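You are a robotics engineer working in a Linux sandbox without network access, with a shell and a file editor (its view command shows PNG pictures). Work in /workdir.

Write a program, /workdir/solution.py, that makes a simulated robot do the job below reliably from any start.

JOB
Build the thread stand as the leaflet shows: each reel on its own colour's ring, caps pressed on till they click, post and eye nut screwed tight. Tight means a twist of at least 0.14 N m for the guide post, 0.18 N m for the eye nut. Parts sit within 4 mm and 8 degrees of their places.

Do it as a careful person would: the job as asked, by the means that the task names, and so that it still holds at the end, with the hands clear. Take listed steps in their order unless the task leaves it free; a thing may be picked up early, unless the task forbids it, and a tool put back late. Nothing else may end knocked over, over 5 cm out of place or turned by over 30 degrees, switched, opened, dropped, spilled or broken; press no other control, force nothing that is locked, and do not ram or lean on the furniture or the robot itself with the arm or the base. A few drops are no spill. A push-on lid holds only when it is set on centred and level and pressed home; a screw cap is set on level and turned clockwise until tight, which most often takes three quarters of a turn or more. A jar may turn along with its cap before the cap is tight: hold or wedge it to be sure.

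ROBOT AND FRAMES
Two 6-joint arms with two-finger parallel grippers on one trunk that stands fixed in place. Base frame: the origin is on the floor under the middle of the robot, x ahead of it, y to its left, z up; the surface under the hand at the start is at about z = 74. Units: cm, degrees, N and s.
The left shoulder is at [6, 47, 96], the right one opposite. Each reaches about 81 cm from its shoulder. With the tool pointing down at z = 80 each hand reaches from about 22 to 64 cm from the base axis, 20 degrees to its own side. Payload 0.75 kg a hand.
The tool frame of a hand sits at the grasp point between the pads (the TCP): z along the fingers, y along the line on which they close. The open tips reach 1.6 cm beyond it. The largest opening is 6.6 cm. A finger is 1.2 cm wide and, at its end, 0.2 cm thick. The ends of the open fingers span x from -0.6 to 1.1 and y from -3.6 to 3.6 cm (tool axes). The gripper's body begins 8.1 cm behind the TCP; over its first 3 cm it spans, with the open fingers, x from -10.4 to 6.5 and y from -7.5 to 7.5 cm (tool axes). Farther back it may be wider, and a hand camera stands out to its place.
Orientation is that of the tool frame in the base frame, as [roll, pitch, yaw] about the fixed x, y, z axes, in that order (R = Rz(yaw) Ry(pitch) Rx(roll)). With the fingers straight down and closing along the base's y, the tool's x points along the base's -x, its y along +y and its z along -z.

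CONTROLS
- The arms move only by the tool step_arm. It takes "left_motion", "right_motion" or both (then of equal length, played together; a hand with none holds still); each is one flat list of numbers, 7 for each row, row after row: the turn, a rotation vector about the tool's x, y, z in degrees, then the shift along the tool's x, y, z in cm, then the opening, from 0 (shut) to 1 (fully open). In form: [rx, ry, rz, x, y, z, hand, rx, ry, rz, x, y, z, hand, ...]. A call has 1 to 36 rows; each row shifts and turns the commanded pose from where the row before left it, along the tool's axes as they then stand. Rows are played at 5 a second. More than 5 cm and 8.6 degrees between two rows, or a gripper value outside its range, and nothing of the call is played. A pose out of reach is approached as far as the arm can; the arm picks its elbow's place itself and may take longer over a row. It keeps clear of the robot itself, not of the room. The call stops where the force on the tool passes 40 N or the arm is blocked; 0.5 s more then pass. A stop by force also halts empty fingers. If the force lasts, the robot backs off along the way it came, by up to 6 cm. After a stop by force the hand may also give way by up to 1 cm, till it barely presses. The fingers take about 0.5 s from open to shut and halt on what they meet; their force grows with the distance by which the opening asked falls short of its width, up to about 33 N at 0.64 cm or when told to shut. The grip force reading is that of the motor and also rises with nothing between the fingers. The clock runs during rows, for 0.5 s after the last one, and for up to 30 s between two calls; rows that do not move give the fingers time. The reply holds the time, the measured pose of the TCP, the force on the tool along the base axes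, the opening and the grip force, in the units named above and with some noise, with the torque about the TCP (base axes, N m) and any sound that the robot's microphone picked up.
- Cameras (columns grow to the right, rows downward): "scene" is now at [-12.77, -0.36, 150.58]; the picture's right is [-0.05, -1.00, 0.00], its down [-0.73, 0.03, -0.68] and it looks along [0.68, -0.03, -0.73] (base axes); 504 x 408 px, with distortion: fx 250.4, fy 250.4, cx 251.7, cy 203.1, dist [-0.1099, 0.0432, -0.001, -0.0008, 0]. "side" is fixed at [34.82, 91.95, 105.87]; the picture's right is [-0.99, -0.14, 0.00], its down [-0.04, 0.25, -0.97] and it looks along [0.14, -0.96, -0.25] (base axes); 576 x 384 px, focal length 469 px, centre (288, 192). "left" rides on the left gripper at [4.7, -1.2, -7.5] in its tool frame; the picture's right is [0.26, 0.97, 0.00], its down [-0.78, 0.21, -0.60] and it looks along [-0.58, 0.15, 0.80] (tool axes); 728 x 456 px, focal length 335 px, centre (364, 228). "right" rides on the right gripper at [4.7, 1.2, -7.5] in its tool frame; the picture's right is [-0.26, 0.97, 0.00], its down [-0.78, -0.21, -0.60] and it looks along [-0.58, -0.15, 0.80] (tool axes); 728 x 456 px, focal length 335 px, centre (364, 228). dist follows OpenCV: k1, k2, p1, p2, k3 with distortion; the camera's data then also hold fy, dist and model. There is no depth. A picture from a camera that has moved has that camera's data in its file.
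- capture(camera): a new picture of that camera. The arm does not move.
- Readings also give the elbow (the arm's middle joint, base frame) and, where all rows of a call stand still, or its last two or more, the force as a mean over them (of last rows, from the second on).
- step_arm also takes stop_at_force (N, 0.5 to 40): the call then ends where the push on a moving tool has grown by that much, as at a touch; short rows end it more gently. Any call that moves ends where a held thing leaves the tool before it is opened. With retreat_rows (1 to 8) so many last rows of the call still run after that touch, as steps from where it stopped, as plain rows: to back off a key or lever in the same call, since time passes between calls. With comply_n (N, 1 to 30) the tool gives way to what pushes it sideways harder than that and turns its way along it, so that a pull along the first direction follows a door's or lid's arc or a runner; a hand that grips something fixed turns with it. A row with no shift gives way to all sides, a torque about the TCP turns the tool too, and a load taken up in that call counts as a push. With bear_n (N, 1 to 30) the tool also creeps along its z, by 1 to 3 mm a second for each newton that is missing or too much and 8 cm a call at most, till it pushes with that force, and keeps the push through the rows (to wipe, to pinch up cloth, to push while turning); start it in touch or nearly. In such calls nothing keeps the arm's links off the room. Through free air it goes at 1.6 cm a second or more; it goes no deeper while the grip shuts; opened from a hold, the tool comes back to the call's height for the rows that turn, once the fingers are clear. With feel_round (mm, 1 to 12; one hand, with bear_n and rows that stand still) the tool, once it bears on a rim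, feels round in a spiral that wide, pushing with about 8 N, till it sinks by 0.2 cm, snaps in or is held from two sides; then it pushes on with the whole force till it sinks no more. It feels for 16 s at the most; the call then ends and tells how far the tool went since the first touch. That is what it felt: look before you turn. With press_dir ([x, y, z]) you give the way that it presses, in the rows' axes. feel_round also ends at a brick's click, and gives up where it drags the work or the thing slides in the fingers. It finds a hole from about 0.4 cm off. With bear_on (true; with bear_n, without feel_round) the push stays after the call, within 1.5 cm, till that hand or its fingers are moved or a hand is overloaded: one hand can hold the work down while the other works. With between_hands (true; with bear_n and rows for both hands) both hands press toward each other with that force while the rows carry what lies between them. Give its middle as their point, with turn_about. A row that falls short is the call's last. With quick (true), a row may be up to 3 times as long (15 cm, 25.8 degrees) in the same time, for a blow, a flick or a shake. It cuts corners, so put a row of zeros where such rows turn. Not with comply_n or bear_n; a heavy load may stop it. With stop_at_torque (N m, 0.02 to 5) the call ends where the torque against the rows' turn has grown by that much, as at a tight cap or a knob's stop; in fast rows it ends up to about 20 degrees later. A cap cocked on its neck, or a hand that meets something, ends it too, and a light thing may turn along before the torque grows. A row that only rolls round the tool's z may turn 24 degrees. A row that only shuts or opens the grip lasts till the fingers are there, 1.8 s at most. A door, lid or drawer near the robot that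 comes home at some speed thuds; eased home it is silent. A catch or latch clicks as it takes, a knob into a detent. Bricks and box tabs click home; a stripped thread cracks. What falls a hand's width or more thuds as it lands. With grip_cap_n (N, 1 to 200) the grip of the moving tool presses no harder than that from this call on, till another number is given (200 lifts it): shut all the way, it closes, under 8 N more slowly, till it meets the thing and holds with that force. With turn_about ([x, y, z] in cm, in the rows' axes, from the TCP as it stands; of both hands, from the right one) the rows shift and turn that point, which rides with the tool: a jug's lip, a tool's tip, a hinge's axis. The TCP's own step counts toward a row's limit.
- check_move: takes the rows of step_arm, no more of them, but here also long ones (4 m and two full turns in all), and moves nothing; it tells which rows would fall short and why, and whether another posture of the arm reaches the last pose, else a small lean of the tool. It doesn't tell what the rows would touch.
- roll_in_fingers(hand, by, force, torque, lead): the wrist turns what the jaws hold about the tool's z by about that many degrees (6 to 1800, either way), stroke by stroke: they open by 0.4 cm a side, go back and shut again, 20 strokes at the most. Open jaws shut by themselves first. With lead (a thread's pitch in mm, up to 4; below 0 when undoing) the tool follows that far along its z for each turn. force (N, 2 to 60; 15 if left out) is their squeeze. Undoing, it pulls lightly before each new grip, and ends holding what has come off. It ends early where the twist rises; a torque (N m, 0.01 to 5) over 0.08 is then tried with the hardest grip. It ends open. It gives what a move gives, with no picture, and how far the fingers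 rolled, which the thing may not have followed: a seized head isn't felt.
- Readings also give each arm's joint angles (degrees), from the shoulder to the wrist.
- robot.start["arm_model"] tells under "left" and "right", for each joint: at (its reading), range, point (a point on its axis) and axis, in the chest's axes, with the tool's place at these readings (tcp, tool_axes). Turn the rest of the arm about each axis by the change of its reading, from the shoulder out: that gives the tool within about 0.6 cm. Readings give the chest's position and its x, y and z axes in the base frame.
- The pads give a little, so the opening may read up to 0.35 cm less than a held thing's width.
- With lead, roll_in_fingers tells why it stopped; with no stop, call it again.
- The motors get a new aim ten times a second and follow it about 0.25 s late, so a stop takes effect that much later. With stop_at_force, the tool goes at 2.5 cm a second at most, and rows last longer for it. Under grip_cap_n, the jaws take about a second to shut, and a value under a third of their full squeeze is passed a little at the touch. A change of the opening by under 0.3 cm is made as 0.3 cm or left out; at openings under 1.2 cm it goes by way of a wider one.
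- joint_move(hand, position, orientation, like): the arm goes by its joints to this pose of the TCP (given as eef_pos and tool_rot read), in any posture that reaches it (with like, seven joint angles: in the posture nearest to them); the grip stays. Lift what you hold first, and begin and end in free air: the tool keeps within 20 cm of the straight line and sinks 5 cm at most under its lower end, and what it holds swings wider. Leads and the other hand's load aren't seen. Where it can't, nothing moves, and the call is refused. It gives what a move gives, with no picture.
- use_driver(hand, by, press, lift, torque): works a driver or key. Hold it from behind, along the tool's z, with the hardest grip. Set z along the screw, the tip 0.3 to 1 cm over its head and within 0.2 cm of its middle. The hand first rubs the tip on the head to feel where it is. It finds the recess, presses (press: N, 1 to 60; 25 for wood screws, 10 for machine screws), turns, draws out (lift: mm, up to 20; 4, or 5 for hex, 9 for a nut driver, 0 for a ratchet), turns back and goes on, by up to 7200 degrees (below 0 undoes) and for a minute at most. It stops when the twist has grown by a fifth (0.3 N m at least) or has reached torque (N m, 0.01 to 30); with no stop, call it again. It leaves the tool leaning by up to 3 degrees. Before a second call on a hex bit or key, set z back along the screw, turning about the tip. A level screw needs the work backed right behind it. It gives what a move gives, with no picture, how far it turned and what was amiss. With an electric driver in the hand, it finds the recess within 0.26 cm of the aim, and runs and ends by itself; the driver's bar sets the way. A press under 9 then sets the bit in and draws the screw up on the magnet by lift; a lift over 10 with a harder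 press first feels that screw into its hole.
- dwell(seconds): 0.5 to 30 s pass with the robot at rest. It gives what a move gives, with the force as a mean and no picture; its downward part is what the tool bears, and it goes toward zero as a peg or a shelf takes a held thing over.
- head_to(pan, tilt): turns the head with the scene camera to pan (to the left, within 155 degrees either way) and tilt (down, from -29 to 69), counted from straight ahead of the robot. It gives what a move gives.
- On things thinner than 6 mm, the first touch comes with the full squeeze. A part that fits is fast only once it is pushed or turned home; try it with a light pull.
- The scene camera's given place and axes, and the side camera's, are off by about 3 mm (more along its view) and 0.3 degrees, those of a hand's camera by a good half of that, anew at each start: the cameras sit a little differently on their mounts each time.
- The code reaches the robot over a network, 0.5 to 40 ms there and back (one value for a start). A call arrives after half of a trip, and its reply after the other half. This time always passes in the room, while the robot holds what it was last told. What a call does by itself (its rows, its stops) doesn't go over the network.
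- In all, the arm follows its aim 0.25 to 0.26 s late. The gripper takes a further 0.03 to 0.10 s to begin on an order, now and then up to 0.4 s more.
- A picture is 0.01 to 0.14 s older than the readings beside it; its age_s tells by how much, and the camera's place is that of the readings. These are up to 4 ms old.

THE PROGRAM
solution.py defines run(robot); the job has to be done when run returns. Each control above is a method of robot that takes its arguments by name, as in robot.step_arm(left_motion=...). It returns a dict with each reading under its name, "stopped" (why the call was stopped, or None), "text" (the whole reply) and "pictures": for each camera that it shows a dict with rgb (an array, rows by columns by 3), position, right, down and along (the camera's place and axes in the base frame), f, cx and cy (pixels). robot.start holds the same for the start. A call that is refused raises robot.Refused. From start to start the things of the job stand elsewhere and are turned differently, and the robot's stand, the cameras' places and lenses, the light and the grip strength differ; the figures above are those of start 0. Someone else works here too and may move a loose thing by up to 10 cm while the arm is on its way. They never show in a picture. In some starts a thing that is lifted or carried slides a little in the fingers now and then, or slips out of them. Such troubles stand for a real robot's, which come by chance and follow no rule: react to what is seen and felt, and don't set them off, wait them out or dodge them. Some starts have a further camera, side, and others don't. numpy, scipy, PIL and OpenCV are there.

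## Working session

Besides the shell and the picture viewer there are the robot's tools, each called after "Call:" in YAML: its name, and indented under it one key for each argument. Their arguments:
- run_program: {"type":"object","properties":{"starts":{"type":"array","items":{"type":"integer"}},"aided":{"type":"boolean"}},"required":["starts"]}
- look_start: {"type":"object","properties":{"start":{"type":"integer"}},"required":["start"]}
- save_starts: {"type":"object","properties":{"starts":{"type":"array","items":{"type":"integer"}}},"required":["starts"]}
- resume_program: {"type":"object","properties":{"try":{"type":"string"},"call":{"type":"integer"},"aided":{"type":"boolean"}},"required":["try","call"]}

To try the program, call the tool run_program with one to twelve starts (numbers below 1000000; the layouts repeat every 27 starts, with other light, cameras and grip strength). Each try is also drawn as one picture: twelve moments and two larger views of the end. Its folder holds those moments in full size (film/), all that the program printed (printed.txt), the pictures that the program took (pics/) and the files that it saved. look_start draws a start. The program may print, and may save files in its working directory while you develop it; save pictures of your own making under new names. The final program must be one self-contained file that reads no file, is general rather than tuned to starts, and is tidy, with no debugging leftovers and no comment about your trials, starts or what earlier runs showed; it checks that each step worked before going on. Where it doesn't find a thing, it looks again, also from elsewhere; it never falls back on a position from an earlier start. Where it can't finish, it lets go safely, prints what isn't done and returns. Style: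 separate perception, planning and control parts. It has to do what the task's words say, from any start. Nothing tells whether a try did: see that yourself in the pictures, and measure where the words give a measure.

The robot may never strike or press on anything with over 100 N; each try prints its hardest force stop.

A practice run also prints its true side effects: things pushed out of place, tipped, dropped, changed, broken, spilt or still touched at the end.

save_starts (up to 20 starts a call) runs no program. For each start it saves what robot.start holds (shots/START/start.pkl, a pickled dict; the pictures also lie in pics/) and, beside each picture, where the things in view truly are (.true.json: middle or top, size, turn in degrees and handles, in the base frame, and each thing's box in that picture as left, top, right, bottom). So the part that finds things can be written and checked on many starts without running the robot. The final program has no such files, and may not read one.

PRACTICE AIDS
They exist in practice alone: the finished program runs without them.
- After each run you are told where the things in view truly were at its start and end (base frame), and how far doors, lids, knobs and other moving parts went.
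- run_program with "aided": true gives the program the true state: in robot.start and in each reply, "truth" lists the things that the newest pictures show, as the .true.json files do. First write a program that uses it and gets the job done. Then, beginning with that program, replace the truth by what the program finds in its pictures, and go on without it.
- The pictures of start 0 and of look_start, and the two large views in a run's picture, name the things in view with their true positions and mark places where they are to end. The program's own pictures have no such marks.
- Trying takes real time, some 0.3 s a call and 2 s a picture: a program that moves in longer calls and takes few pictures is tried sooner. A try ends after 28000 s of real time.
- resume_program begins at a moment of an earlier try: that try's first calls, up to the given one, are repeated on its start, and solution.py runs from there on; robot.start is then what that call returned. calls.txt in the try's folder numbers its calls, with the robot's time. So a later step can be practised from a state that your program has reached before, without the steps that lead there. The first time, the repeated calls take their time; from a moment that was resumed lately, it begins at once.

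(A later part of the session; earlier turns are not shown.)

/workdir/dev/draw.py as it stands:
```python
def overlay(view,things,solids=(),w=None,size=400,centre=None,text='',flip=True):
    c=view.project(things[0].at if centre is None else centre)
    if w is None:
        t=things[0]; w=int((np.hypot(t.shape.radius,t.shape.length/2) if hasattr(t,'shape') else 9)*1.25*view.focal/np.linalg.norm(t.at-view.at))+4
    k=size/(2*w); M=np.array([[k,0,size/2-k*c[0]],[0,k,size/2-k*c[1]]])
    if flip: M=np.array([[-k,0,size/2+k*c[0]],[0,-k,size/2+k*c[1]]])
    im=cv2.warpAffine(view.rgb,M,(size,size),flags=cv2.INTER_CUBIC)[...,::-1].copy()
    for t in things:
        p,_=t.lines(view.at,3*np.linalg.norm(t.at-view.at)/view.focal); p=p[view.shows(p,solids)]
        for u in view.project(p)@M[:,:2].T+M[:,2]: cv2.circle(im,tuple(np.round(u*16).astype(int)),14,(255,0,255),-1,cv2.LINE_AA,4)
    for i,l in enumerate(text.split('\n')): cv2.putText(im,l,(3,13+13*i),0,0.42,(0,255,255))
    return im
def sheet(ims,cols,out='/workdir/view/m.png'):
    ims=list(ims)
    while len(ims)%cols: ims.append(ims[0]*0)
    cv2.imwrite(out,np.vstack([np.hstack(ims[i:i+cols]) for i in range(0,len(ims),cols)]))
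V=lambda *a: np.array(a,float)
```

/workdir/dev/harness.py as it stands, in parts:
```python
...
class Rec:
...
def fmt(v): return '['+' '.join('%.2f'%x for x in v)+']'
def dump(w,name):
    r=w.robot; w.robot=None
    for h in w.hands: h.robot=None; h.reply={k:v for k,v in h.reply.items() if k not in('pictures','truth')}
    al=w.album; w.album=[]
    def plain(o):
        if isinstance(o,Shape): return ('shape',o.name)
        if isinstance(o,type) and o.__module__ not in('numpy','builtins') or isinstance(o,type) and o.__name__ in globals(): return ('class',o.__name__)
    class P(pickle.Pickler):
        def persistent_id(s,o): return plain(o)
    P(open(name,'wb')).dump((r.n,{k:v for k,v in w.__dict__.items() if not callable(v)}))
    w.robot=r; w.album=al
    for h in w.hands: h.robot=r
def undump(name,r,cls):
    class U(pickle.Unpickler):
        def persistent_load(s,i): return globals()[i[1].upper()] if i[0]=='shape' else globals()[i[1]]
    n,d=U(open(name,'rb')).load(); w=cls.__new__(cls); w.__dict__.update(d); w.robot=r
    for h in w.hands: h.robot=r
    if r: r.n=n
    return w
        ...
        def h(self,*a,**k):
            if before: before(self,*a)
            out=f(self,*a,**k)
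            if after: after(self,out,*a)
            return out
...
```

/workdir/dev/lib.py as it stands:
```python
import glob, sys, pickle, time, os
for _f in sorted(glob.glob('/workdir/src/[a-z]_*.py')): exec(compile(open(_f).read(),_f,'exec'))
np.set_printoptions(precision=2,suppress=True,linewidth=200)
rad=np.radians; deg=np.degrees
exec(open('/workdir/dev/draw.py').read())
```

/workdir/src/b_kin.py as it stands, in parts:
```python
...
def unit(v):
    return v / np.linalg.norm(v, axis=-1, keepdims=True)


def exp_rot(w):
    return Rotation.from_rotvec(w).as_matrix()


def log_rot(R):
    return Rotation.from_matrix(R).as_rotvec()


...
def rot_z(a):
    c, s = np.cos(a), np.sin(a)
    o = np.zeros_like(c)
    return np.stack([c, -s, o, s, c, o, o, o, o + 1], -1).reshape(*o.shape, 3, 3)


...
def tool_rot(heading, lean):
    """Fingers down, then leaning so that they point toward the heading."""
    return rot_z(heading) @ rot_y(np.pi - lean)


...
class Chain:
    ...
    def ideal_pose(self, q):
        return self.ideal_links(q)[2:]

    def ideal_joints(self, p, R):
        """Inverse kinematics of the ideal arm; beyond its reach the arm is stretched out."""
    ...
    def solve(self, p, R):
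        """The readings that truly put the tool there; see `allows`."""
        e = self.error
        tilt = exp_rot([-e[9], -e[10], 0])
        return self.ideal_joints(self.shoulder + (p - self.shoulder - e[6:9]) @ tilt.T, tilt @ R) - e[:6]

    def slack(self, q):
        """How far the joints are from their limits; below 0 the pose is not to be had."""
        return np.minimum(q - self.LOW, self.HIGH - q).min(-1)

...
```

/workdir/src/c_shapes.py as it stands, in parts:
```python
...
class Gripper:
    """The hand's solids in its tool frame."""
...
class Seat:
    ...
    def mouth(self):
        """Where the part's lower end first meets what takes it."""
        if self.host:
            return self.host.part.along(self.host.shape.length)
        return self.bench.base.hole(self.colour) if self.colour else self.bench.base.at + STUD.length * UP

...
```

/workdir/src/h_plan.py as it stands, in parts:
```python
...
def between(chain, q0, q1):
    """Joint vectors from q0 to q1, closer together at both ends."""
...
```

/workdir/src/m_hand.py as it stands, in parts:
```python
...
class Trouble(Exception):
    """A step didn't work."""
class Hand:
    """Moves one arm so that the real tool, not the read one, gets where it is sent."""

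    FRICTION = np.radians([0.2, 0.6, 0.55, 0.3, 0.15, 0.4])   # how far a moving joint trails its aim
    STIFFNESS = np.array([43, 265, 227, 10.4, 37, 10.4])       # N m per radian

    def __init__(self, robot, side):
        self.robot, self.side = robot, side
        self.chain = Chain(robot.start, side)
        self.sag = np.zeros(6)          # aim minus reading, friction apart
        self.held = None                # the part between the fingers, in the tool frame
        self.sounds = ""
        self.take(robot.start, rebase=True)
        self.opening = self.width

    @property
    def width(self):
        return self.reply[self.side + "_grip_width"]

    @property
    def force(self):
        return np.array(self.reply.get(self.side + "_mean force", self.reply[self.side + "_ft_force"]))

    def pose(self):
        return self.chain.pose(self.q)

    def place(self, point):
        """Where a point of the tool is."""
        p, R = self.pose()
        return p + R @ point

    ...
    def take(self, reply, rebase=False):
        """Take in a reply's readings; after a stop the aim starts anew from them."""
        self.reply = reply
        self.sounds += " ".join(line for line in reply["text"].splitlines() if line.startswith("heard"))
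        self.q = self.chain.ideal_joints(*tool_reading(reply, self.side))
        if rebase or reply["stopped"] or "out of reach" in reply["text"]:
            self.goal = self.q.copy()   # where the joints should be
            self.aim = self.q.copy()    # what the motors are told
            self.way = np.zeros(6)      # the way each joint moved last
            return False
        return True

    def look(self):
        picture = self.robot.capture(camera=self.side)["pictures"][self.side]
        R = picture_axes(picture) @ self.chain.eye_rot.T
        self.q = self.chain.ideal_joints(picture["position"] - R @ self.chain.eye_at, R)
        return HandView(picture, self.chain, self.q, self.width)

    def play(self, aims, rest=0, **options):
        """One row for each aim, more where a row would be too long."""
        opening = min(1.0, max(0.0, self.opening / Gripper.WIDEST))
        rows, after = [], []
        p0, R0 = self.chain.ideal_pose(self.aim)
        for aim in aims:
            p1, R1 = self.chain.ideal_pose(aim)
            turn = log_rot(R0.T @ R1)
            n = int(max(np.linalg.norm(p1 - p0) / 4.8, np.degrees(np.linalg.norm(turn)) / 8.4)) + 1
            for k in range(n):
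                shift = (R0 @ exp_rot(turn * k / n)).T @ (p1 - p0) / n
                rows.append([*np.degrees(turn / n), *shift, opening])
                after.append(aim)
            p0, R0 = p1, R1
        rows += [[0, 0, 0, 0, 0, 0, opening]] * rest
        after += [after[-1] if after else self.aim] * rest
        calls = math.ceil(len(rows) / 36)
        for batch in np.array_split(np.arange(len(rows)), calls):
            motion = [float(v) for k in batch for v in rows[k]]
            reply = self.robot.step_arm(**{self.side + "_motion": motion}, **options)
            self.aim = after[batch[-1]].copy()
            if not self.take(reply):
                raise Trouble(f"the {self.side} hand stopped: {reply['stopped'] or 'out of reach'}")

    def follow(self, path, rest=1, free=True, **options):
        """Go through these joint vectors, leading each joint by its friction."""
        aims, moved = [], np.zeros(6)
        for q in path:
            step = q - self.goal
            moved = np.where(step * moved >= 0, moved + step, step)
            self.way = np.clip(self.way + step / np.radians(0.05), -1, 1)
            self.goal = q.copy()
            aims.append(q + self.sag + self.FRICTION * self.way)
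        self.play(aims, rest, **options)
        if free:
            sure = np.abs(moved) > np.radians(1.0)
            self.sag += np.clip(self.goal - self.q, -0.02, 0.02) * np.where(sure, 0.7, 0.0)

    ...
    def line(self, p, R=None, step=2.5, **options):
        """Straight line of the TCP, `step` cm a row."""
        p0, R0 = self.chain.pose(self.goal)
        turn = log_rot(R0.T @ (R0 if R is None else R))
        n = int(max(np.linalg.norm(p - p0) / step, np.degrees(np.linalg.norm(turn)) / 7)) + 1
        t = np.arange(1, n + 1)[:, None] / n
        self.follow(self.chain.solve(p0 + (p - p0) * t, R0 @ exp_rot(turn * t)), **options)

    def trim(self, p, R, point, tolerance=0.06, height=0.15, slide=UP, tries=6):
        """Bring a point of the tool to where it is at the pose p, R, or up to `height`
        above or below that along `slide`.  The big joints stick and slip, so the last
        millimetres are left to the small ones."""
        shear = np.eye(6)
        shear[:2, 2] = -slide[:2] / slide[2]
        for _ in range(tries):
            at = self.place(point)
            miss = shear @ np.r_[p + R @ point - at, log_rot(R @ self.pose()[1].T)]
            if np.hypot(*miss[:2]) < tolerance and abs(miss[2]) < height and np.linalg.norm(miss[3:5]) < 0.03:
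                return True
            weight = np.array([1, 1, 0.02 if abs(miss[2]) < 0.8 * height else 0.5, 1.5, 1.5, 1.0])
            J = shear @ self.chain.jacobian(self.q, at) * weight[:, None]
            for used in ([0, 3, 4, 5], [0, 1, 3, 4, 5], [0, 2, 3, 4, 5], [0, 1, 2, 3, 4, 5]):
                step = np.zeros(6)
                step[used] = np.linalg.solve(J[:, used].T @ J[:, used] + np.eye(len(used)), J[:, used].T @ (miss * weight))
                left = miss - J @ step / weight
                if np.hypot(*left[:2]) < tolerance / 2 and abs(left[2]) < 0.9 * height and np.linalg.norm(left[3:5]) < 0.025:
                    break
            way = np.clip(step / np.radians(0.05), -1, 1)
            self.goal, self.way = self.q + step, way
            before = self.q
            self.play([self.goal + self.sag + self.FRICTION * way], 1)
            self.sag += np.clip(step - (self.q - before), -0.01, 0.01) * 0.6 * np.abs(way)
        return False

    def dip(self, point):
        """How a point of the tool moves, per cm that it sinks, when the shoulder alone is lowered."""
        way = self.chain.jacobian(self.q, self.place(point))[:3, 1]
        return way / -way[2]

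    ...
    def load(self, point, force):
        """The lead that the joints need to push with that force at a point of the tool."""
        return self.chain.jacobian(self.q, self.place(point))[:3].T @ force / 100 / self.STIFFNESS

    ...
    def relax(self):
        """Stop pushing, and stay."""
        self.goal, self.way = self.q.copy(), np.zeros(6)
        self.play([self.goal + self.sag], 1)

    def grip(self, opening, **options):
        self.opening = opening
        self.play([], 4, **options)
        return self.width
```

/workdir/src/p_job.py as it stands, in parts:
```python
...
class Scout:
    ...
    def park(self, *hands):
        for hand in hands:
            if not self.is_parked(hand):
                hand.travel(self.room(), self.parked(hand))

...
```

```bash
cd /workdir; cat > dev/t9.py <<'EOF'
exec(open('/workdir/dev/lib.py').read())
L=pickle.load(open('/workdir/runs/013_start0/trim.pkl','rb'))
for l in L[16:48]+L[96:112]:
    print(l[0][0],l[1],l[2],l[3],l[4],'sag',deg(l[7]),'q-g',deg(l[6]-l[5]),'q-aim',deg(l[6]-l[5]-l[7]-Hand.FRICTION))
EOF
python dev/t9.py
```

```text
l 1 0.25 1 0 sag [-0.08 -0.15 -0.26 -0.12  0.   -0.25] q-g [-0.08  0.34 -0.11  0.33  0.12 -0.22] q-aim [-0.2  -0.11 -0.4   0.15 -0.03 -0.38]
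l 1 0.25 1 1 sag [-0.   -0.49 -0.15 -0.45 -0.12 -0.02] q-g [-0.07  0.01  0.26 -0.29  0.19 -0.21] q-aim [-0.27 -0.1  -0.14 -0.15  0.17 -0.58]
l 1 0.25 1 2 sag [ 0.07 -0.5  -0.41 -0.15 -0.32  0.18] q-g [-0.05 -0.27  0.3   0.42 -0.29  0.08] q-aim [-0.32 -0.37  0.16  0.28 -0.12 -0.5 ]
l 1 0.25 1 3 sag [ 0.12 -0.23 -0.71 -0.58 -0.03  0.1 ] q-g [-0.06  0.04 -0.7  -0.14  0.45 -0.08] q-aim [-0.38 -0.32 -0.54  0.14  0.33 -0.59]
l 1 0.5 1 0 sag [ 0.18 -0.28 -0.01 -0.44 -0.48  0.19] q-g [ 0.09  0.01 -0.07  0.04  0.27  0.09] q-aim [-0.29 -0.31 -0.61  0.18  0.6  -0.5 ]
l 1 0.5 1 1 sag [ 0.09 -0.29  0.06 -0.48 -0.75  0.1 ] q-g [ 0.28 -0.13  0.33 -1.05 -0.44  1.11] q-aim [-0.   -0.45 -0.28 -0.87  0.15  0.61]
l 1 0.5 1 2 sag [-0.2  -0.15 -0.27  0.57 -0.3  -1.01] q-g [-0.37 -0.1   0.17  1.08 -0.02 -1.4 ] q-aim [-0.37 -0.54 -0.1   0.21  0.14 -0.78]
l 1 0.5 1 3 sag [ 0.17 -0.06 -0.45 -0.51 -0.29  0.38] q-g [ 0.11  0.06 -0.27 -0.57  0.13  0.69] q-aim [-0.27 -0.48 -0.37 -0.36  0.27 -0.09]
l 1 0.5 3 0 sag [ 0.07 -0.12 -0.18  0.06 -0.42 -0.31] q-g [-0.19  0.02  0.06  0.82 -0.18 -0.69] q-aim [-0.46 -0.46 -0.31  0.46  0.09 -0.79]
l 1 0.5 3 1 sag [ 0.26 -0.14 -0.24 -0.76 -0.24  0.39] q-g [ 0.1   0.01  0.01 -0.61  0.1   0.41] q-aim [-0.36 -0.46 -0.29 -0.16  0.19 -0.37]
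l 1 0.5 3 2 sag [ 0.16 -0.14 -0.26 -0.14 -0.34 -0.03] q-g [ 0.12  0.01 -0.18 -0.11  0.15  0.25] q-aim [-0.24 -0.44 -0.47 -0.27  0.34 -0.12]
l 1 0.5 3 3 sag [ 0.04 -0.16 -0.08 -0.03 -0.49 -0.28] q-g [-0.    0.04  0.01  0.12 -0.03 -0.26] q-aim [-0.24 -0.4  -0.47 -0.15  0.31 -0.39]
l 1 0.9 2 0 sag [ 0.04 -0.2  -0.08 -0.15 -0.46 -0.01] q-g [-0.02  0.05  0.06  0.03 -0.21  0.28] q-aim [-0.26 -0.35 -0.4  -0.11  0.1  -0.11]
l 1 0.9 2 1 sag [ 0.06 -0.25 -0.15 -0.19 -0.25 -0.29] q-g [ 0.01 -0.17  0.12 -0.11  0.14  0.23] q-aim [-0.25 -0.52 -0.28 -0.23  0.24  0.13]
l 1 0.9 2 2 sag [ 0.05 -0.08 -0.27 -0.07 -0.39 -0.53] q-g [-0.06 -0.02 -0.13  0.13  0.07 -0.36] q-aim [-0.31 -0.54 -0.41 -0.1   0.3  -0.23]
l 1 0.9 2 3 sag [ 0.11 -0.06 -0.14 -0.2  -0.45 -0.17] q-g [ 0.03  0.19 -0.27 -0.03  0.39 -0.03] q-aim [-0.28 -0.35 -0.69 -0.13  0.69 -0.27]
l 2 0.25 1 0 sag [-0.05  0.01 -0.2   0.57 -0.3  -0.16] q-g [ 0.08  0.18  0.07  0.06 -0.33  0.18] q-aim [-0.07 -0.44 -0.27 -0.81 -0.18 -0.06]
l 2 0.25 1 1 sag [-0.13 -0.16 -0.28  0.51  0.03 -0.34] q-g [-0.   -0.05 -0.05 -0.06  0.18  0.23] q-aim [-0.07 -0.48 -0.32 -0.87 -0.01  0.18]
l 2 0.25 1 2 sag [-0.13 -0.12 -0.23  0.57 -0.14 -0.58] q-g [ 0.01 -0.03  0.01  0.    0.02  0.14] q-aim [-0.06 -0.51 -0.31 -0.87  0.01  0.31]
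l 2 0.25 1 3 sag [-0.14 -0.09 -0.24  0.57 -0.16 -0.71] q-g [ 0.02 -0.21  0.26  0.12 -0.22 -0.3 ] q-aim [-0.04 -0.72 -0.05 -0.75 -0.2   0.02]
l 2 0.5 1 0 sag [-0.16  0.12 -0.5   0.45  0.05 -0.42] q-g [-0.1   0.02  0.13  0.09 -0.09  0.1 ] q-aim [-0.14 -0.71  0.08 -0.67 -0.29  0.12]
l 2 0.5 1 1 sag [-0.06  0.11 -0.63  0.37  0.14 -0.52] q-g [ 0.13 -0.05 -0.03 -0.09  0.03  0.08] q-aim [-0.01 -0.75  0.04 -0.75 -0.27  0.19]
l 2 0.5 1 2 sag [-0.19  0.15 -0.59  0.45  0.12 -0.59] q-g [-0.22  0.04 -0.09  0.06 -0.04 -0.31] q-aim [-0.23 -0.71 -0.04 -0.69 -0.31 -0.12]
l 2 0.5 1 3 sag [ 0.03  0.11 -0.51  0.39  0.16 -0.28] q-g [-0.01 -0.05  0.15  0.03  0.04 -0.1 ] q-aim [-0.24 -0.76  0.11 -0.66 -0.27 -0.22]
l 2 0.5 3 0 sag [ 0.04  0.16 -0.66  0.36  0.12 -0.18] q-g [ 0.24  0.16  0.04 -0.11 -0.03  0.39] q-aim [-0.01 -0.61  0.15 -0.78 -0.29  0.18]
l 2 0.5 3 1 sag [-0.19  0.01 -0.7   0.48  0.14 -0.58] q-g [-0.07  0.01 -0.13 -0.03 -0.03 -0.04] q-aim [-0.08 -0.59  0.02 -0.81 -0.32  0.14]
l 2 0.5 3 2 sag [-0.12 -0.01 -0.57  0.51  0.17 -0.54] q-g [-0.05  0.05 -0.09  0.23  0.07 -0.1 ] q-aim [-0.13 -0.55 -0.07 -0.58 -0.25  0.03]
l 2 0.5 3 3 sag [-0.07 -0.05 -0.48  0.28  0.1  -0.43] q-g [ 0.1  -0.13  0.18 -0.35 -0.26  0.13] q-aim [-0.03 -0.68  0.11 -0.93 -0.52  0.17]
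l 2 0.9 2 0 sag [-0.17  0.08 -0.66  0.63  0.37 -0.57] q-g [ 0.06  0.05 -0.12  0.03  0.21  0.07] q-aim [ 0.03 -0.63 -0.01 -0.9  -0.31  0.24]
l 2 0.9 2 1 sag [-0.23  0.03 -0.54  0.6   0.16 -0.64] q-g [-0.02  0.11 -0.11  0.03  0.14 -0.01] q-aim [ 0.01 -0.52 -0.12 -0.87 -0.16  0.23]
l 2 0.9 2 2 sag [-0.21 -0.08 -0.43  0.57  0.01 -0.63] q-g [ 0.13  0.04 -0.   -0.09 -0.09  0.08] q-aim [ 0.14 -0.49 -0.13 -0.96 -0.25  0.31]
l 2 0.9 2 3 sag [-0.34 -0.11 -0.42  0.66  0.1  -0.71] q-g [-0.31  0.05  0.04  0.29 -0.14 -0.27] q-aim [-0.17 -0.43 -0.09 -0.67 -0.39  0.04]
r 1 0.25 1 0 sag [ 0.19 -0.19 -0.28 -0.4   0.2   0.26] q-g [-0.08 -0.02  0.06 -0.05  0.18  0.08] q-aim [-0.46 -0.43 -0.21  0.05 -0.17 -0.58]
r 1 0.25 1 1 sag [ 0.26 -0.17 -0.34 -0.35  0.02  0.18] q-g [ 0.22 -0.14  0.1  -0.38  0.    0.68] q-aim [-0.24 -0.57 -0.11 -0.33 -0.17  0.1 ]
r 1 0.25 1 2 sag [ 0.04 -0.03 -0.44  0.03  0.02 -0.5 ] q-g [ 0.03  0.01  0.03  0.39 -0.12 -0.6 ] q-aim [-0.21 -0.55 -0.08  0.06 -0.28 -0.5 ]
r 1 0.25 1 3 sag [ 0.01 -0.05 -0.47 -0.36  0.13  0.1 ] q-g [-0.04  0.01 -0.08 -0.35  0.05  0.6 ] q-aim [-0.26 -0.54 -0.16 -0.29 -0.23  0.1 ]
r 1 0.5 1 0 sag [ 0.06 -0.06 -0.39 -0.01  0.08 -0.5 ] q-g [-0.02  0.08 -0.2   0.2   0.32 -0.03] q-aim [-0.27 -0.46 -0.36 -0.09  0.09  0.08]
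r 1 0.5 1 1 sag [ 0.07 -0.14 -0.19 -0.21 -0.24 -0.48] q-g [-0.03 -0.11  0.23 -0.41 -0.3  -0.14] q-aim [-0.3  -0.57 -0.13 -0.5  -0.2  -0.07]
r 1 0.5 1 2 sag [ 0.1  -0.03 -0.42  0.2   0.05 -0.33] q-g [-0.06  0.17 -0.27  0.44  0.29 -0.43] q-aim [-0.36 -0.4  -0.4  -0.06  0.08 -0.49]
r 1 0.5 1 3 sag [ 0.16 -0.2  -0.15 -0.24 -0.23  0.09] q-g [-0.06 -0.06  0.13  0.14 -0.25 -0.05] q-aim [-0.42 -0.46 -0.27  0.07 -0.17 -0.55]
r 1 0.5 3 0 sag [ 0.22 -0.14 -0.28 -0.37  0.02  0.15] q-g [ 0.11  0.   -0.05 -0.45  0.1   0.56] q-aim [-0.31 -0.46 -0.32 -0.38 -0.07  0.01]
r 1 0.5 3 1 sag [ 0.11 -0.14 -0.23  0.08 -0.08 -0.41] q-g [-0.04  0.08 -0.03  0.3  -0.05 -0.16] q-aim [-0.35 -0.38 -0.34 -0.08 -0.13 -0.15]
r 1 0.5 3 2 sag [ 0.15 -0.22 -0.21 -0.22 -0.02 -0.25] q-g [-0.12 -0.07  0.02 -0.1   0.13 -0.09] q-aim [-0.48 -0.45 -0.32 -0.18 -0.   -0.24]
r 1 0.5 3 3 sag [ 0.28 -0.15 -0.23 -0.12 -0.15 -0.16] q-g [ 0.05  0.09 -0.    0.4  -0.17 -0.08] q-aim [-0.43 -0.36 -0.32  0.22 -0.17 -0.32]
r 1 0.9 2 0 sag [ 0.23 -0.24 -0.23 -0.52  0.02 -0.08] q-g [ 0.07 -0.09 -0.06 -0.32  0.14  0.  ] q-aim [-0.36 -0.44 -0.38 -0.1  -0.03 -0.32]
r 1 0.9 2 1 sag [ 0.16 -0.16 -0.17 -0.2  -0.12 -0.08] q-g [ 0.06 -0.09  0.18  0.08  0.06  0.26] q-aim [-0.29 -0.54 -0.2  -0.01  0.03 -0.06]
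r 1 0.9 2 2 sag [ 0.09 -0.06 -0.35 -0.29 -0.18 -0.34] q-g [-0.16 -0.01  0.08  0.04 -0.06 -0.42] q-aim [-0.45 -0.54 -0.12  0.03 -0.03 -0.48]
r 1 0.9 2 3 sag [ 0.25 -0.06 -0.43 -0.33 -0.12  0.08] q-g [ 0.29 -0.04 -0.12 -0.51 -0.03  0.69] q-aim [-0.17 -0.59 -0.24 -0.48 -0.06  0.21]
```

```bash
cd /workdir; cat > solution.py <<'EOF'
exec(open('/workdir/dev/harness.py').read())
def run(robot):
    r=Rec(robot); h=Hand(r,'left'); LOG=[]
    p=V(42,5,98); q=h.chain.ideal_joints(p,tool_rot(math.atan2(*(p-h.chain.shoulder)[1::-1])+.3,rad(12)))
    h.follow(between(h.chain,h.goal,q)); h.sag[:]=0
    def log(t): LOG.append((t,h.aim.copy(),h.q.copy(),np.array(h.reply['left_joint angles']),np.array(h.reply['left_eef_pos']),np.array(h.reply['left_tool_rot'])))
    for i in range(6): h.play([],1); log('still')
    a=q+h.FRICTION; b=q-h.FRICTION-rad(.6)
    for i in range(10): h.play([b,b]+list(np.linspace(b,a,4)[1:]),1); log('wiggle')
    for i in range(8): h.play([b,b]+list(np.linspace(b,a,11)[1:]),1); log('slow')
    for j in range(6):
        h.play([b,b,q-h.FRICTION*0],1)
        for s in list(np.arange(0,1.3,.1))+list(np.arange(1.1,-1.3,-.1)):
            x=q.copy(); x[j]+=rad(s); h.play([x],0); log('ramp%d'%j)
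    pickle.dump((q,LOG),open('trim.pkl','wb'))
EOF
```

```text
(no output)
```

Call:
run_program:
  starts: [0]
  aided: true

```text
start 0: the program ran to its end; ended at 227 s after 259 calls; force stops 0; side effects: none; picture: runs/015_start0/film.png
truly, at the start (base frame, cm): thread stand base middle [47.5, 2.5, 77.2], turned -90.0 degrees; spindle middle [51.5, 31.5, 79.4], turned -90.0 degrees; teal silk reel middle [40.9, -11.1, 76.5], turned -2.0 degrees; spindle middle [51.5, 26.5, 79.4], turned -90.0 degrees; silver silk reel middle [55.5, 31.4, 76.5], turned -2.0 degrees; spindle middle [51.5, 21.5, 79.4], turned -90.0 degrees; blue silk reel middle [38.4, 36.9, 76.5], turned 69.0 degrees; spindle middle [51.5, 16.5, 79.4], turned -90.0 degrees; green silk reel middle [31.0, -12.7, 76.5], turned -3.0 degrees; tension disc middle [55.4, -21.7, 75.5], turned -169.0 degrees; reel cap middle [46.6, 24.1, 75.7], turned 33.0 degrees; reel cap middle [38.1, 41.8, 74.6], turned -128.0 degrees; reel cap middle [57.9, -26.7, 75.7], turned 164.0 degrees; reel cap middle [46.2, -25.9, 75.7], turned 78.0 degrees; guide post middle [51.5, -11.5, 82.7], turned -90.0 degrees; eye nut middle [51.9, -31.7, 76.4], turned -133.0 degrees
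truly, at the end (base frame, cm): thread stand base middle [47.5, 2.5, 77.2], turned -90.0 degrees; spindle middle [51.5, 31.5, 79.4], turned -90.0 degrees; teal silk reel middle [40.9, -11.1, 76.5], turned -2.0 degrees; spindle middle [51.5, 26.5, 79.4], turned -90.0 degrees; silver silk reel middle [55.5, 31.4, 76.5], turned -2.0 degrees; spindle middle [51.5, 21.5, 79.4], turned -90.0 degrees; blue silk reel middle [38.4, 36.9, 76.5], turned 69.0 degrees; spindle middle [51.5, 16.5, 79.4], turned -90.0 degrees; green silk reel middle [31.0, -12.7, 76.5], turned -3.0 degrees; tension disc middle [55.4, -21.7, 75.5], turned -169.0 degrees; reel cap middle [46.6, 24.1, 75.7], turned 33.0 degrees; reel cap middle [38.1, 41.8, 74.6], turned -128.0 degrees; reel cap middle [57.9, -26.7, 75.7], turned 164.0 degrees; reel cap middle [46.2, -25.9, 75.7], turned 78.0 degrees; guide post middle [51.5, -11.5, 82.7], turned -90.0 degrees; eye nut middle [51.9, -31.7, 76.4], turned -133.0 degrees
```

```bash
cd /workdir; cat > dev/t9.py <<'EOF'
exec(open('/workdir/dev/lib.py').read())
q,L=pickle.load(open(sorted(glob.glob('/workdir/runs/*/trim.pkl'))[-1],'rb')); print(deg(q))
for l in L:
    if not l[0].startswith('ramp'): print(l[0],deg(l[2]-q),l[3],l[4],l[5])
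for j in range(6):
    S=[l for l in L if l[0]=='ramp%d'%j]; print(j,' '.join('%.1f:%.2f'%(deg(l[1]-q)[j],deg(l[2]-q)[j]) for l in S)); print('   others ptp',deg(np.ptp([l[2] for l in S],axis=0)))
EOF
python dev/t9.py
```

```text
[-50.76  33.03  57.6    3.88  78.01 -18.99]
still [-0.05  0.37 -0.16 -0.01  0.   -0.26] [50.8 33.5  0.  57.4 -3.8 78.1 19.2] [42.    4.91 97.74] [-180.    11.8  148. ]
still [-0.05  0.38 -0.21 -0.02  0.03 -0.25] [50.8 33.5  0.  57.3 -3.8 78.1 19.2] [42.01  4.91 97.75] [-180.    11.8  148. ]
still [-0.04  0.42 -0.29 -0.02  0.08 -0.25] [50.8 33.5  0.  57.3 -3.8 78.1 19.2] [42.02  4.9  97.76] [-180.    11.8  148. ]
still [ 0.01  0.42 -0.3  -0.12  0.04 -0.17] [50.8 33.5  0.  57.3 -3.8 78.1 19.2] [42.04  4.9  97.76] [-179.9   11.8  148. ]
still [ 0.02  0.39 -0.19 -0.13 -0.03 -0.16] [50.8 33.5  0.  57.2 -3.8 78.  19.2] [42.04  4.92 97.74] [-179.9   11.8  148. ]
still [ 0.01  0.34 -0.1  -0.09 -0.17 -0.18] [50.8 33.5  0.  57.2 -3.8 78.  19.2] [42.05  4.91 97.74] [-179.9   11.9  148. ]
wiggle [ 0.02  0.35 -0.03 -0.25  0.33  0.14] [50.7 33.4  0.  57.6 -3.6 78.3 18.8] [41.89  5.03 97.65] [180.   11.3 147.7]
wiggle [-0.11  0.4  -0.18 -0.12  0.37  0.1 ] [50.8 33.6  0.  57.2 -3.7 78.5 18.8] [41.86  4.95 97.69] [179.9  11.4 147.6]
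wiggle [-0.13  0.29  0.11  0.05  0.03  0.03] [50.9 33.5  0.  57.5 -3.9 78.2 18.9] [41.89  4.96 97.65] [179.8  11.6 147.6]
wiggle [-0.01  0.47 -0.47 -0.31  0.53  0.15] [50.8 33.6  0.  57.  -3.6 78.6 18.8] [41.91  4.93 97.78] [-179.9   11.4  147.7]
wiggle [ 0.    0.6  -0.56 -0.22  0.52  0.14] [50.8 33.7  0.  57.  -3.7 78.6 18.8] [41.97  4.93 97.71] [-180.    11.4  147.7]
wiggle [ 0.05  0.57 -0.31 -0.23  0.5   0.37] [50.7 33.6  0.  57.3 -3.6 78.5 18.5] [41.95  5.02 97.59] [179.9  11.2 147.5]
wiggle [ 0.1   0.5  -0.49 -0.44  0.69  0.48] [50.7 33.6  0.  57.1 -3.4 78.6 18.4] [41.93  5.01 97.75] [-179.9   11.2  147.5]
wiggle [ 0.04  0.57 -0.67 -0.41  0.7   0.52] [50.7 33.7  0.  56.9 -3.5 78.7 18.5] [41.93  4.93 97.79] [-179.9   11.3  147.4]
wiggle [ 0.04  0.31  0.14 -0.26  0.41  0.36] [50.7 33.5  0.  57.6 -3.6 78.5 18.6] [41.85  5.11 97.58] [179.9  11.1 147.5]
wiggle [ 0.05  0.41 -0.33 -0.26  0.46  0.39] [50.7 33.5  0.  57.1 -3.6 78.5 18.5] [41.95  5.   97.76] [-180.    11.4  147.5]
slow [-0.09  0.36 -0.37 -0.03  0.64  0.11] [50.9 33.5  0.  57.1 -3.8 78.7 18.8] [41.88  5.   97.83] [179.8  11.4 147.6]
slow [-0.14  0.49 -0.49  0.08  0.77 -0.16] [50.9 33.6  0.  57.1 -4.  78.8 19.1] [41.87  4.99 97.77] [179.7  11.3 147.8]
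slow [-0.1   0.48 -0.72 -0.23  0.89  0.06] [50.8 33.6  0.  56.8 -3.6 79.  18.8] [41.84  4.92 97.89] [-180.    11.3  147.7]
slow [-0.07  0.31 -0.4  -0.24  0.64  0.28] [50.8 33.4  0.  57.1 -3.6 78.7 18.6] [41.84  4.96 97.89] [180.   11.4 147.5]
slow [-0.17  0.38 -0.6  -0.2   1.    0.18] [50.9 33.5  0.  57.  -3.6 79.  18.7] [41.75  4.95 97.92] [179.9  11.2 147.5]
slow [-0.06  0.45 -0.64 -0.02  1.03  0.25] [50.8 33.6  0.  56.8 -3.8 79.1 18.7] [41.88  5.05 97.88] [179.7  11.2 147.5]
slow [-0.13  0.46 -0.72 -0.03  1.1   0.29] [50.9 33.6  0.  56.8 -3.8 79.1 18.7] [41.83  5.   97.91] [179.7  11.2 147.4]
slow [-0.12  0.26 -0.64 -0.06  0.99  0.31] [50.9 33.4  0.  56.8 -3.8 79.1 18.6] [41.83  5.   98.06] [179.8  11.4 147.4]
0 0.0:-0.13 0.1:-0.08 0.2:-0.06 0.3:-0.01 0.4:0.16 0.5:0.18 0.6:0.34 0.7:0.35 0.8:0.46 0.9:0.50 1.0:0.63 1.1:0.72 1.2:0.85 1.1:0.88 1.0:0.89 0.9:0.89 0.8:0.89 0.7:0.89 0.6:0.89 0.5:0.89 0.4:0.60 0.3:0.53 0.2:0.46 0.1:0.34 0.0:0.26 -0.1:0.16 -0.2:0.05 -0.3:-0.04 -0.4:-0.11 -0.5:-0.21 -0.6:-0.33 -0.7:-0.41 -0.8:-0.49 -0.9:-0.64 -1.0:-0.80 -1.1:-0.83 -1.2:-0.96 -1.3:-0.96
   others ptp [1.86 0.27 0.39 0.49 0.41 0.28]
1 0.0:0.13 0.1:0.09 0.2:0.10 0.3:0.12 0.4:0.10 0.5:0.15 0.6:0.15 0.7:0.14 0.8:0.10 0.9:0.47 1.0:0.49 1.1:0.52 1.2:0.60 1.1:0.60 1.0:0.63 0.9:0.65 0.8:0.63 0.7:0.62 0.6:0.62 0.5:0.64 0.4:0.65 0.3:0.67 0.2:0.61 0.1:0.62 0.0:0.57 -0.1:0.62 -0.2:0.58 -0.3:0.64 -0.4:0.56 -0.5:0.49 -0.6:0.52 -0.7:0.51 -0.8:0.42 -0.9:0.40 -1.0:0.07 -1.1:0.00 -1.2:0.05 -1.3:-0.03
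   others ptp [0.13 0.7  0.92 0.37 1.29 0.16]
2 0.0:-1.41 0.1:-1.39 0.2:-1.23 0.3:-0.89 0.4:-1.03 0.5:-0.40 0.6:-0.35 0.7:-0.51 0.8:-0.63 0.9:-0.54 1.0:-0.55 1.1:-0.43 1.2:-0.38 1.1:-0.33 1.0:-0.28 0.9:-0.36 0.8:-0.31 0.7:-0.48 0.6:-0.44 0.5:-0.42 0.4:-0.47 0.3:-0.75 0.2:-0.92 0.1:-0.92 0.0:-0.99 -0.1:-1.19 -0.2:-1.23 -0.3:-1.21 -0.4:-1.27 -0.5:-1.27 -0.6:-1.46 -0.7:-1.55 -0.8:-1.98 -0.9:-1.91 -1.0:-1.96 -1.1:-1.94 -1.2:-1.99 -1.3:-2.18
   others ptp [0.18 0.35 1.89 0.31 0.94 0.25]
3 0.0:-0.10 0.1:-0.10 0.2:-0.16 0.3:-0.16 0.4:-0.19 0.5:0.06 0.6:0.27 0.7:0.26 0.8:0.26 0.9:0.26 1.0:0.50 1.1:0.50 1.2:0.50 1.1:0.50 1.0:0.50 0.9:0.50 0.8:0.49 0.7:0.49 0.6:0.49 0.5:0.49 0.4:-0.11 0.3:0.05 0.2:0.05 0.1:0.01 -0.0:-0.15 -0.1:-0.26 -0.2:-0.26 -0.3:-0.26 -0.4:-0.46 -0.5:-0.45 -0.6:-0.43 -0.7:-0.62 -0.8:-0.62 -0.9:-0.69 -1.0:-0.79 -1.1:-1.29 -1.2:-1.39 -1.3:-1.29
   others ptp [0.34 0.17 0.5  1.89 0.63 0.37]
4 0.0:1.27 0.1:1.21 0.2:1.35 0.3:1.15 0.4:1.35 0.5:1.36 0.6:1.56 0.7:1.49 0.8:1.62 0.9:1.64 1.0:1.62 1.1:1.78 1.2:1.71 1.1:1.70 1.0:1.66 0.9:2.01 0.8:1.87 0.7:2.15 0.6:1.61 0.5:1.77 0.4:1.77 0.3:1.82 0.2:1.28 0.1:1.26 0.0:1.28 -0.1:1.42 -0.2:1.28 -0.3:0.93 -0.4:0.91 -0.5:0.90 -0.6:0.93 -0.7:0.94 -0.8:0.27 -0.9:0.26 -1.0:0.24 -1.1:0.24 -1.2:0.27 -1.3:0.27
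   others ptp [0.18 0.16 0.93 0.13 1.91 0.14]
5 0.0:-0.22 0.1:-0.27 0.2:-0.26 0.3:-0.23 0.4:-0.22 0.5:0.43 0.6:0.44 0.7:0.33 0.8:0.34 0.9:0.94 1.0:0.94 1.1:0.95 1.2:0.98 1.1:0.99 1.0:0.99 0.9:0.97 0.8:0.97 0.7:1.00 0.6:0.95 0.5:0.96 0.4:0.85 0.3:0.86 0.2:0.84 0.1:0.52 0.0:0.51 -0.1:0.42 -0.2:0.41 -0.3:-0.20 -0.4:-0.29 -0.5:-0.29 -0.6:-0.30 -0.7:-0.30 -0.8:-0.38 -0.9:-0.38 -1.0:-0.38 -1.1:-1.09 -1.2:-1.08 -1.3:-1.07
   others ptp [0.2  0.16 0.25 0.24 0.63 2.09]
```

```bash
cd /workdir; cat > solution.py <<'EOF'
exec(open('/workdir/dev/harness.py').read())
def run(robot):
    r=Rec(robot); h=Hand(r,'left')
    p=V(42,5,98); q=h.chain.ideal_joints(p,tool_rot(math.atan2(*(p-h.chain.shoulder)[1::-1])+.3,rad(12)))
    h.follow(between(h.chain,h.goal,q)); h.sag[:]=0
    a=q+h.FRICTION; b=q-h.FRICTION-rad(.6)
    def wig(t,n=5,rows=3):
        X=[]
        for i in range(n): h.play([b,b]+list(np.linspace(b,a,rows+1)[1:]),1); X.append(np.r_[(h.pose()[0]-p)*10,deg(log_rot(h.pose()[1]@h.chain.pose(q)[1].T))])
        print(t,np.mean(X,0),np.std(X,0))
    for k in range(3): wig('w3',8)
    for k in range(3): wig('w10',6,10)
    for i in range(40): h.play([],1)
    wig('after still calls')
    for i in range(4): h.play([],36)
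    wig('after still rows')
    for i in range(3): r.step_arm(left_motion=[0,0,0,0,0,0.004,1]*36)
    wig('after 4.3mm down in tiny rows')
    for i in range(2): r.step_arm(left_motion=[0,0,0.04,0,0,0,1]*36)
    wig('after 2.9deg in tiny rows')
EOF
```

```text
(no output)
```

Call:
run_program:
  starts: [0]
  aided: true

```text
start 0: the program ran to its end; ended at 235 s after 112 calls; force stops 0; side effects: none; picture: runs/016_start0/film.png
truly, at the start (base frame, cm): thread stand base middle [47.5, 2.5, 77.2], turned -90.0 degrees; spindle middle [51.5, 31.5, 79.4], turned -90.0 degrees; teal silk reel middle [40.9, -11.1, 76.5], turned -2.0 degrees; spindle middle [51.5, 26.5, 79.4], turned -90.0 degrees; silver silk reel middle [55.5, 31.4, 76.5], turned -2.0 degrees; spindle middle [51.5, 21.5, 79.4], turned -90.0 degrees; blue silk reel middle [38.4, 36.9, 76.5], turned 69.0 degrees; spindle middle [51.5, 16.5, 79.4], turned -90.0 degrees; green silk reel middle [31.0, -12.7, 76.5], turned -3.0 degrees; tension disc middle [55.4, -21.7, 75.5], turned -169.0 degrees; reel cap middle [46.6, 24.1, 75.7], turned 33.0 degrees; reel cap middle [38.1, 41.8, 74.6], turned -128.0 degrees; reel cap middle [57.9, -26.7, 75.7], turned 164.0 degrees; reel cap middle [46.2, -25.9, 75.7], turned 78.0 degrees; guide post middle [51.5, -11.5, 82.7], turned -90.0 degrees; eye nut middle [51.9, -31.7, 76.4], turned -133.0 degrees
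truly, at the end (base frame, cm): thread stand base middle [47.5, 2.5, 77.2], turned -90.0 degrees; spindle middle [51.5, 31.5, 79.4], turned -90.0 degrees; teal silk reel middle [40.9, -11.1, 76.5], turned -2.0 degrees; spindle middle [51.5, 26.5, 79.4], turned -90.0 degrees; silver silk reel middle [55.5, 31.4, 76.5], turned -2.0 degrees; spindle middle [51.5, 21.5, 79.4], turned -90.0 degrees; blue silk reel middle [38.4, 36.9, 76.5], turned 69.0 degrees; spindle middle [51.5, 16.5, 79.4], turned -90.0 degrees; green silk reel middle [31.0, -12.7, 76.5], turned -3.0 degrees; tension disc middle [55.4, -21.7, 75.5], turned -169.0 degrees; reel cap middle [46.6, 24.1, 75.7], turned 33.0 degrees; reel cap middle [38.1, 41.8, 74.6], turned -128.0 degrees; reel cap middle [57.9, -26.7, 75.7], turned 164.0 degrees; reel cap middle [46.2, -25.9, 75.7], turned 78.0 degrees; guide post middle [51.5, -11.5, 82.7], turned -90.0 degrees; eye nut middle [51.9, -31.7, 76.4], turned -133.0 degrees
w3 [-1.05 -0.04 -2.7   0.35  0.59 -0.28] [0.55 0.3  0.8  0.13 0.06 0.11]
w3 [-0.59 -0.43 -2.45  0.4   0.56 -0.18] [0.43 0.26 0.72 0.1  0.09 0.12]
w3 [-0.09 -1.3  -1.62  0.48  0.55 -0.21] [0.42 0.59 1.03 0.12 0.13 0.12]
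w10 [-0.82 -1.18  0.13  0.47  0.49 -0.14] [0.25 0.49 0.96 0.2  0.19 0.14]
w10 [-1.47 -0.38  1.75  0.63  0.51 -0.19] [0.51 0.27 1.   0.09 0.15 0.11]
w10 [-1.92 -0.03  4.53  0.6   0.45 -0.23] [0.32 0.34 0.98 0.06 0.13 0.09]
after still calls [-1.4  -0.28  5.9   0.64  0.35 -0.2 ] [0.73 0.26 0.99 0.09 0.11 0.06]
after still rows [-1.44  0.34  6.32  0.63  0.48 -0.18] [0.74 0.26 0.73 0.11 0.07 0.13]
after 4.3mm down in tiny rows [-1.58 -0.48  6.3   0.73  0.53 -0.21] [0.29 0.47 0.77 0.13 0.14 0.15]
after 2.9deg in tiny rows [-1.38 -0.68  6.7   1.25  0.17 -2.99] [0.51 0.64 1.13 0.2  0.16 0.09]
```

```bash
cd /workdir; python - <<'EOF'
import re
s=open('src/m_hand.py').read()
old=s[s.index("    def play(self"):s.index("    def follow(self")]
new='''    def play(self, aims, rest=0, **options):
        """One row for each aim, more where a row would be too long.  Rows count in hundredths."""
        opening = min(1.0, max(0.0, self.opening / Gripper.WIDEST))
        rows, after = [], []
        p, R = self.command
        for goal, axes in zip(*self.chain.ideal_pose(np.reshape(aims, (-1, 6)))):
            count = int(max(np.linalg.norm(goal - p) / 4.8, np.degrees(np.linalg.norm(log_rot(R.T @ axes))) / 8.4)) + 1
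            for left in range(count, 0, -1):
                turn, shift = np.round([np.degrees(log_rot(R.T @ axes)) / left, R.T @ (goal - p) / left], 2)
                p, R = p + R @ shift, R @ exp_rot(np.radians(turn))
                rows.append([*turn, *shift, opening])
                after.append((p, R))
        rows += [[0, 0, 0, 0, 0, 0, opening]] * rest
        after += [(p, R)] * rest
        for batch in np.array_split(np.arange(len(rows)), math.ceil(len(rows) / 36)):
            motion = [float(v) for k in batch for v in rows[k]]
            reply = self.robot.step_arm(**{self.side + "_motion": motion}, **options)
            self.command = after[batch[-1]]
            if not self.take(reply):
                raise Trouble(f"the {self.side} hand stopped: {reply['stopped'] or 'out of reach'}")

'''
s=s.replace(old,new)
s=s.replace('''            self.aim = self.q.copy()    # what the motors are told
''','''            self.command = self.chain.ideal_pose(self.q)
''')
s=s.replace('''    def pose(self):
        return self.chain.pose(self.q)
''','''    @property
    def aim(self):
        """What the motors are told."""
        return self.chain.ideal_joints(*self.command)

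    def pose(self):
        return self.chain.pose(self.q)
''')
s=s.replace("    def trim(self,","    def trim_old(self,")
s=s.replace("    def dip(self",'''    def trim(self, p, R, point, tolerance=0.05, height=0.2, slide=UP, tries=9):
        """Bring a point of the tool to where it is at the pose p, R, or up to `height` above
        or below that along `slide`.  Joints stick when they are sent only a little way, so
        each try backs off upward and comes anew.  True if it got there."""
        self.goal, sag = self.chain.solve(p, R), self.sag
        for k in range(tries + 1):
            miss = p + R @ point - self.place(point)
            if np.linalg.norm(miss - slide * miss[2] / slide[2]) < tolerance * (1 + k / 6) and abs(miss[2]) < height:
                return True
            if k < tries:
                self.way = np.sign(self.RUN_UP)
                near, far = self.FRICTION * self.way, -self.FRICTION * self.way - self.RUN_UP
                self.play(self.goal + self.sag + np.vstack([far, np.linspace(far, near, 3)]), 1)
                self.sag = np.clip(self.sag + 0.6 * (self.goal - self.q), sag - 0.015, sag + 0.015)
        self.sag = sag
        return False

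    def dip(self''')
s=s.replace('''    STIFFNESS = np''','''    RUN_UP = np.radians([0.2, 0.5, 0.5, 0.3, -0.5, 0.3])       # a move that is sure to free each joint
    STIFFNESS = np''')
open('src/m_hand.py','w').write(s)
h=open('dev/harness.py').read()
h=h.replace("    for h in w.hands: h.robot=r\n    if r: r.n=n","    for h in w.hands:\n        h.robot=r\n        if 'aim' in h.__dict__: h.command=h.chain.ideal_pose(h.__dict__.pop('aim'))\n    if r: r.n=n")
open('dev/harness.py','w').write(h)
EOF
cat > solution.py <<'EOF'
exec(open('/workdir/dev/harness.py').read())
def trim_exp(r):
    rng=np.random.default_rng(int(abs(r.start['left_eef_pos'][0])*1000)); LOG=[]
    hands=[Hand(r,s) for s in SIDES]; park=lambda h:h.chain.ideal_joints(h.chain.shoulder*[1,1.08,1]+[25,0,8],tool_rot(0.,0.))
    for h in hands: h.follow(between(h.chain,h.goal,park(h)))
    for h in hands:
        sg=1 if h.side=='left' else -1
        for k in range(8):
            while True:
                p=V(rng.uniform(34,48),sg*rng.uniform(-14,25),rng.uniform(96,100)); hd=math.atan2(*(p-h.chain.shoulder)[1::-1])+rng.uniform(-.6,.6)
                R=tool_rot(hd,rad(rng.choice([0,0,15,30,45]))); q=h.chain.ideal_joints(p,R)
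                if h.chain.slack(q)>0.1 and h.chain.slack(h.chain.ideal_joints(p+2*UP,R))>0.05: break
            h.follow(between(h.chain,h.goal,h.chain.solve(p+2*UP,R))); pt=V(0,0,4)
            for f in (h.trim,h.trim_old,h.trim,h.trim_old):
                g=p+rng.normal(0,.15,3); h.line(g+1.2*UP,R,1.0); h.line(g,R,1.0); n=r.n; e0=h.place(pt)-g-R@pt; sl=unit((p-h.chain.shoulder)*[1,1,0])*.3+UP
                ok=f(g,R,pt,0.05,0.2,sl); e=h.place(pt)-g-R@pt; LOG.append((f.__name__,r.n-n,ok,np.linalg.norm(e-sl*e[2]),e[2],np.linalg.norm(e0-sl*e0[2]),e0[2]))
        h.follow(between(h.chain,h.goal,park(h)))
    for nm in ('trim','trim_old'):
        X=np.array([l[1:] for l in LOG if l[0]==nm],float); print(nm,'tries',np.bincount(X[:,0].astype(int)),'ok %.2f'%X[:,1].mean(),'xy',np.percentile(X[:,2],[50,90,100]),'z',np.percentile(abs(X[:,3]),[50,100]),'before',np.percentile(X[:,4],[50,90,100]),np.percentile(X[:,5],[0,50,100]))
def screw_exp(r):
    w=undump('/workdir/runs/012_start18/screw_post.pkl',r,Builder); hand=w.hands[1]; seat=w.bench.steps[3][0]; m=seat.mouth()
    tip=hand.held.at-POST.length/2*hand.held.axis
    def st(t):
        print(' ',r.n,'t%d'%r.time,t,fmt(hand.place(tip)-m),'j6 %.1f'%deg(hand.q[5]),'lag %.2f'%deg(hand.aim[5]-hand.q[5]-hand.sag[5]),'M',hand.reply['right_moment'],hand.force,hand.width,hand.reply['right_gripper_force'])
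    def truth():
        hand.look(); print('   ',[(x['name'],x['centre'],x.get('yaw')) for x in r.truth if 'post' in x['name'] or 'base' in x['name']])
    def turn(by,at,sink,**k):
        R=hand.chain.pose(hand.goal)[1]; A=np.linspace(0,by,int(abs(by)/7.8)+2)[1:]
        hand.follow([hand.chain.solve(at-sink*a/by*UP-rot_z(-rad(a))@R@tip,rot_z(-rad(a))@R) for a in A],free=False,**k)
    hand.relax(); turn(150,hand.place(tip),0.25); st('turned'); hand.relax(); foot=hand.place(tip); hand.held=None; hand.grip(4.0)
    tip=V(.25,0,1.5+11.5); hd=math.atan2(*(m-hand.chain.shoulder)[1::-1])
    def over(j6): R=tool_rot(hd-rad(j6),0.); return foot-R@tip,R
    def regrip(cap):
        hand.grip(4.0); hand.follow([hand.chain.solve(*over(a)) for a in np.arange(deg(hand.q[5]),-150,-7.8)]); hand.trim(*over(-150),Gripper.PAD,0.08); hand.grip(0,grip_cap_n=cap); hand.play([],3); st('gripped')
    tight=False
    for k in range(8):
        regrip(6)
        for i in range(3):
            turn(100,foot,0.035); foot=foot-0.035*UP; st('turn')
            if hand.reply['right_moment'][2]>0.2: tight=True; break
        truth()
        if tight: break
    regrip(6)
    for cap in (6,9,12,16,20,26,200):
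        hand.grip(0,grip_cap_n=cap); turn(14,foot,0); st('cap %d'%cap); hand.play([],2); st('   again'); truth()
    hand.relax(); hand.grip(4.0); truth()
def run(robot):
    r=Rec(robot)
    try: (screw_exp if robot.start['time']>1 else trim_exp)(r)
    except Exception: traceback.print_exc(file=sys.stdout)
EOF
```

```text
(no output)
```

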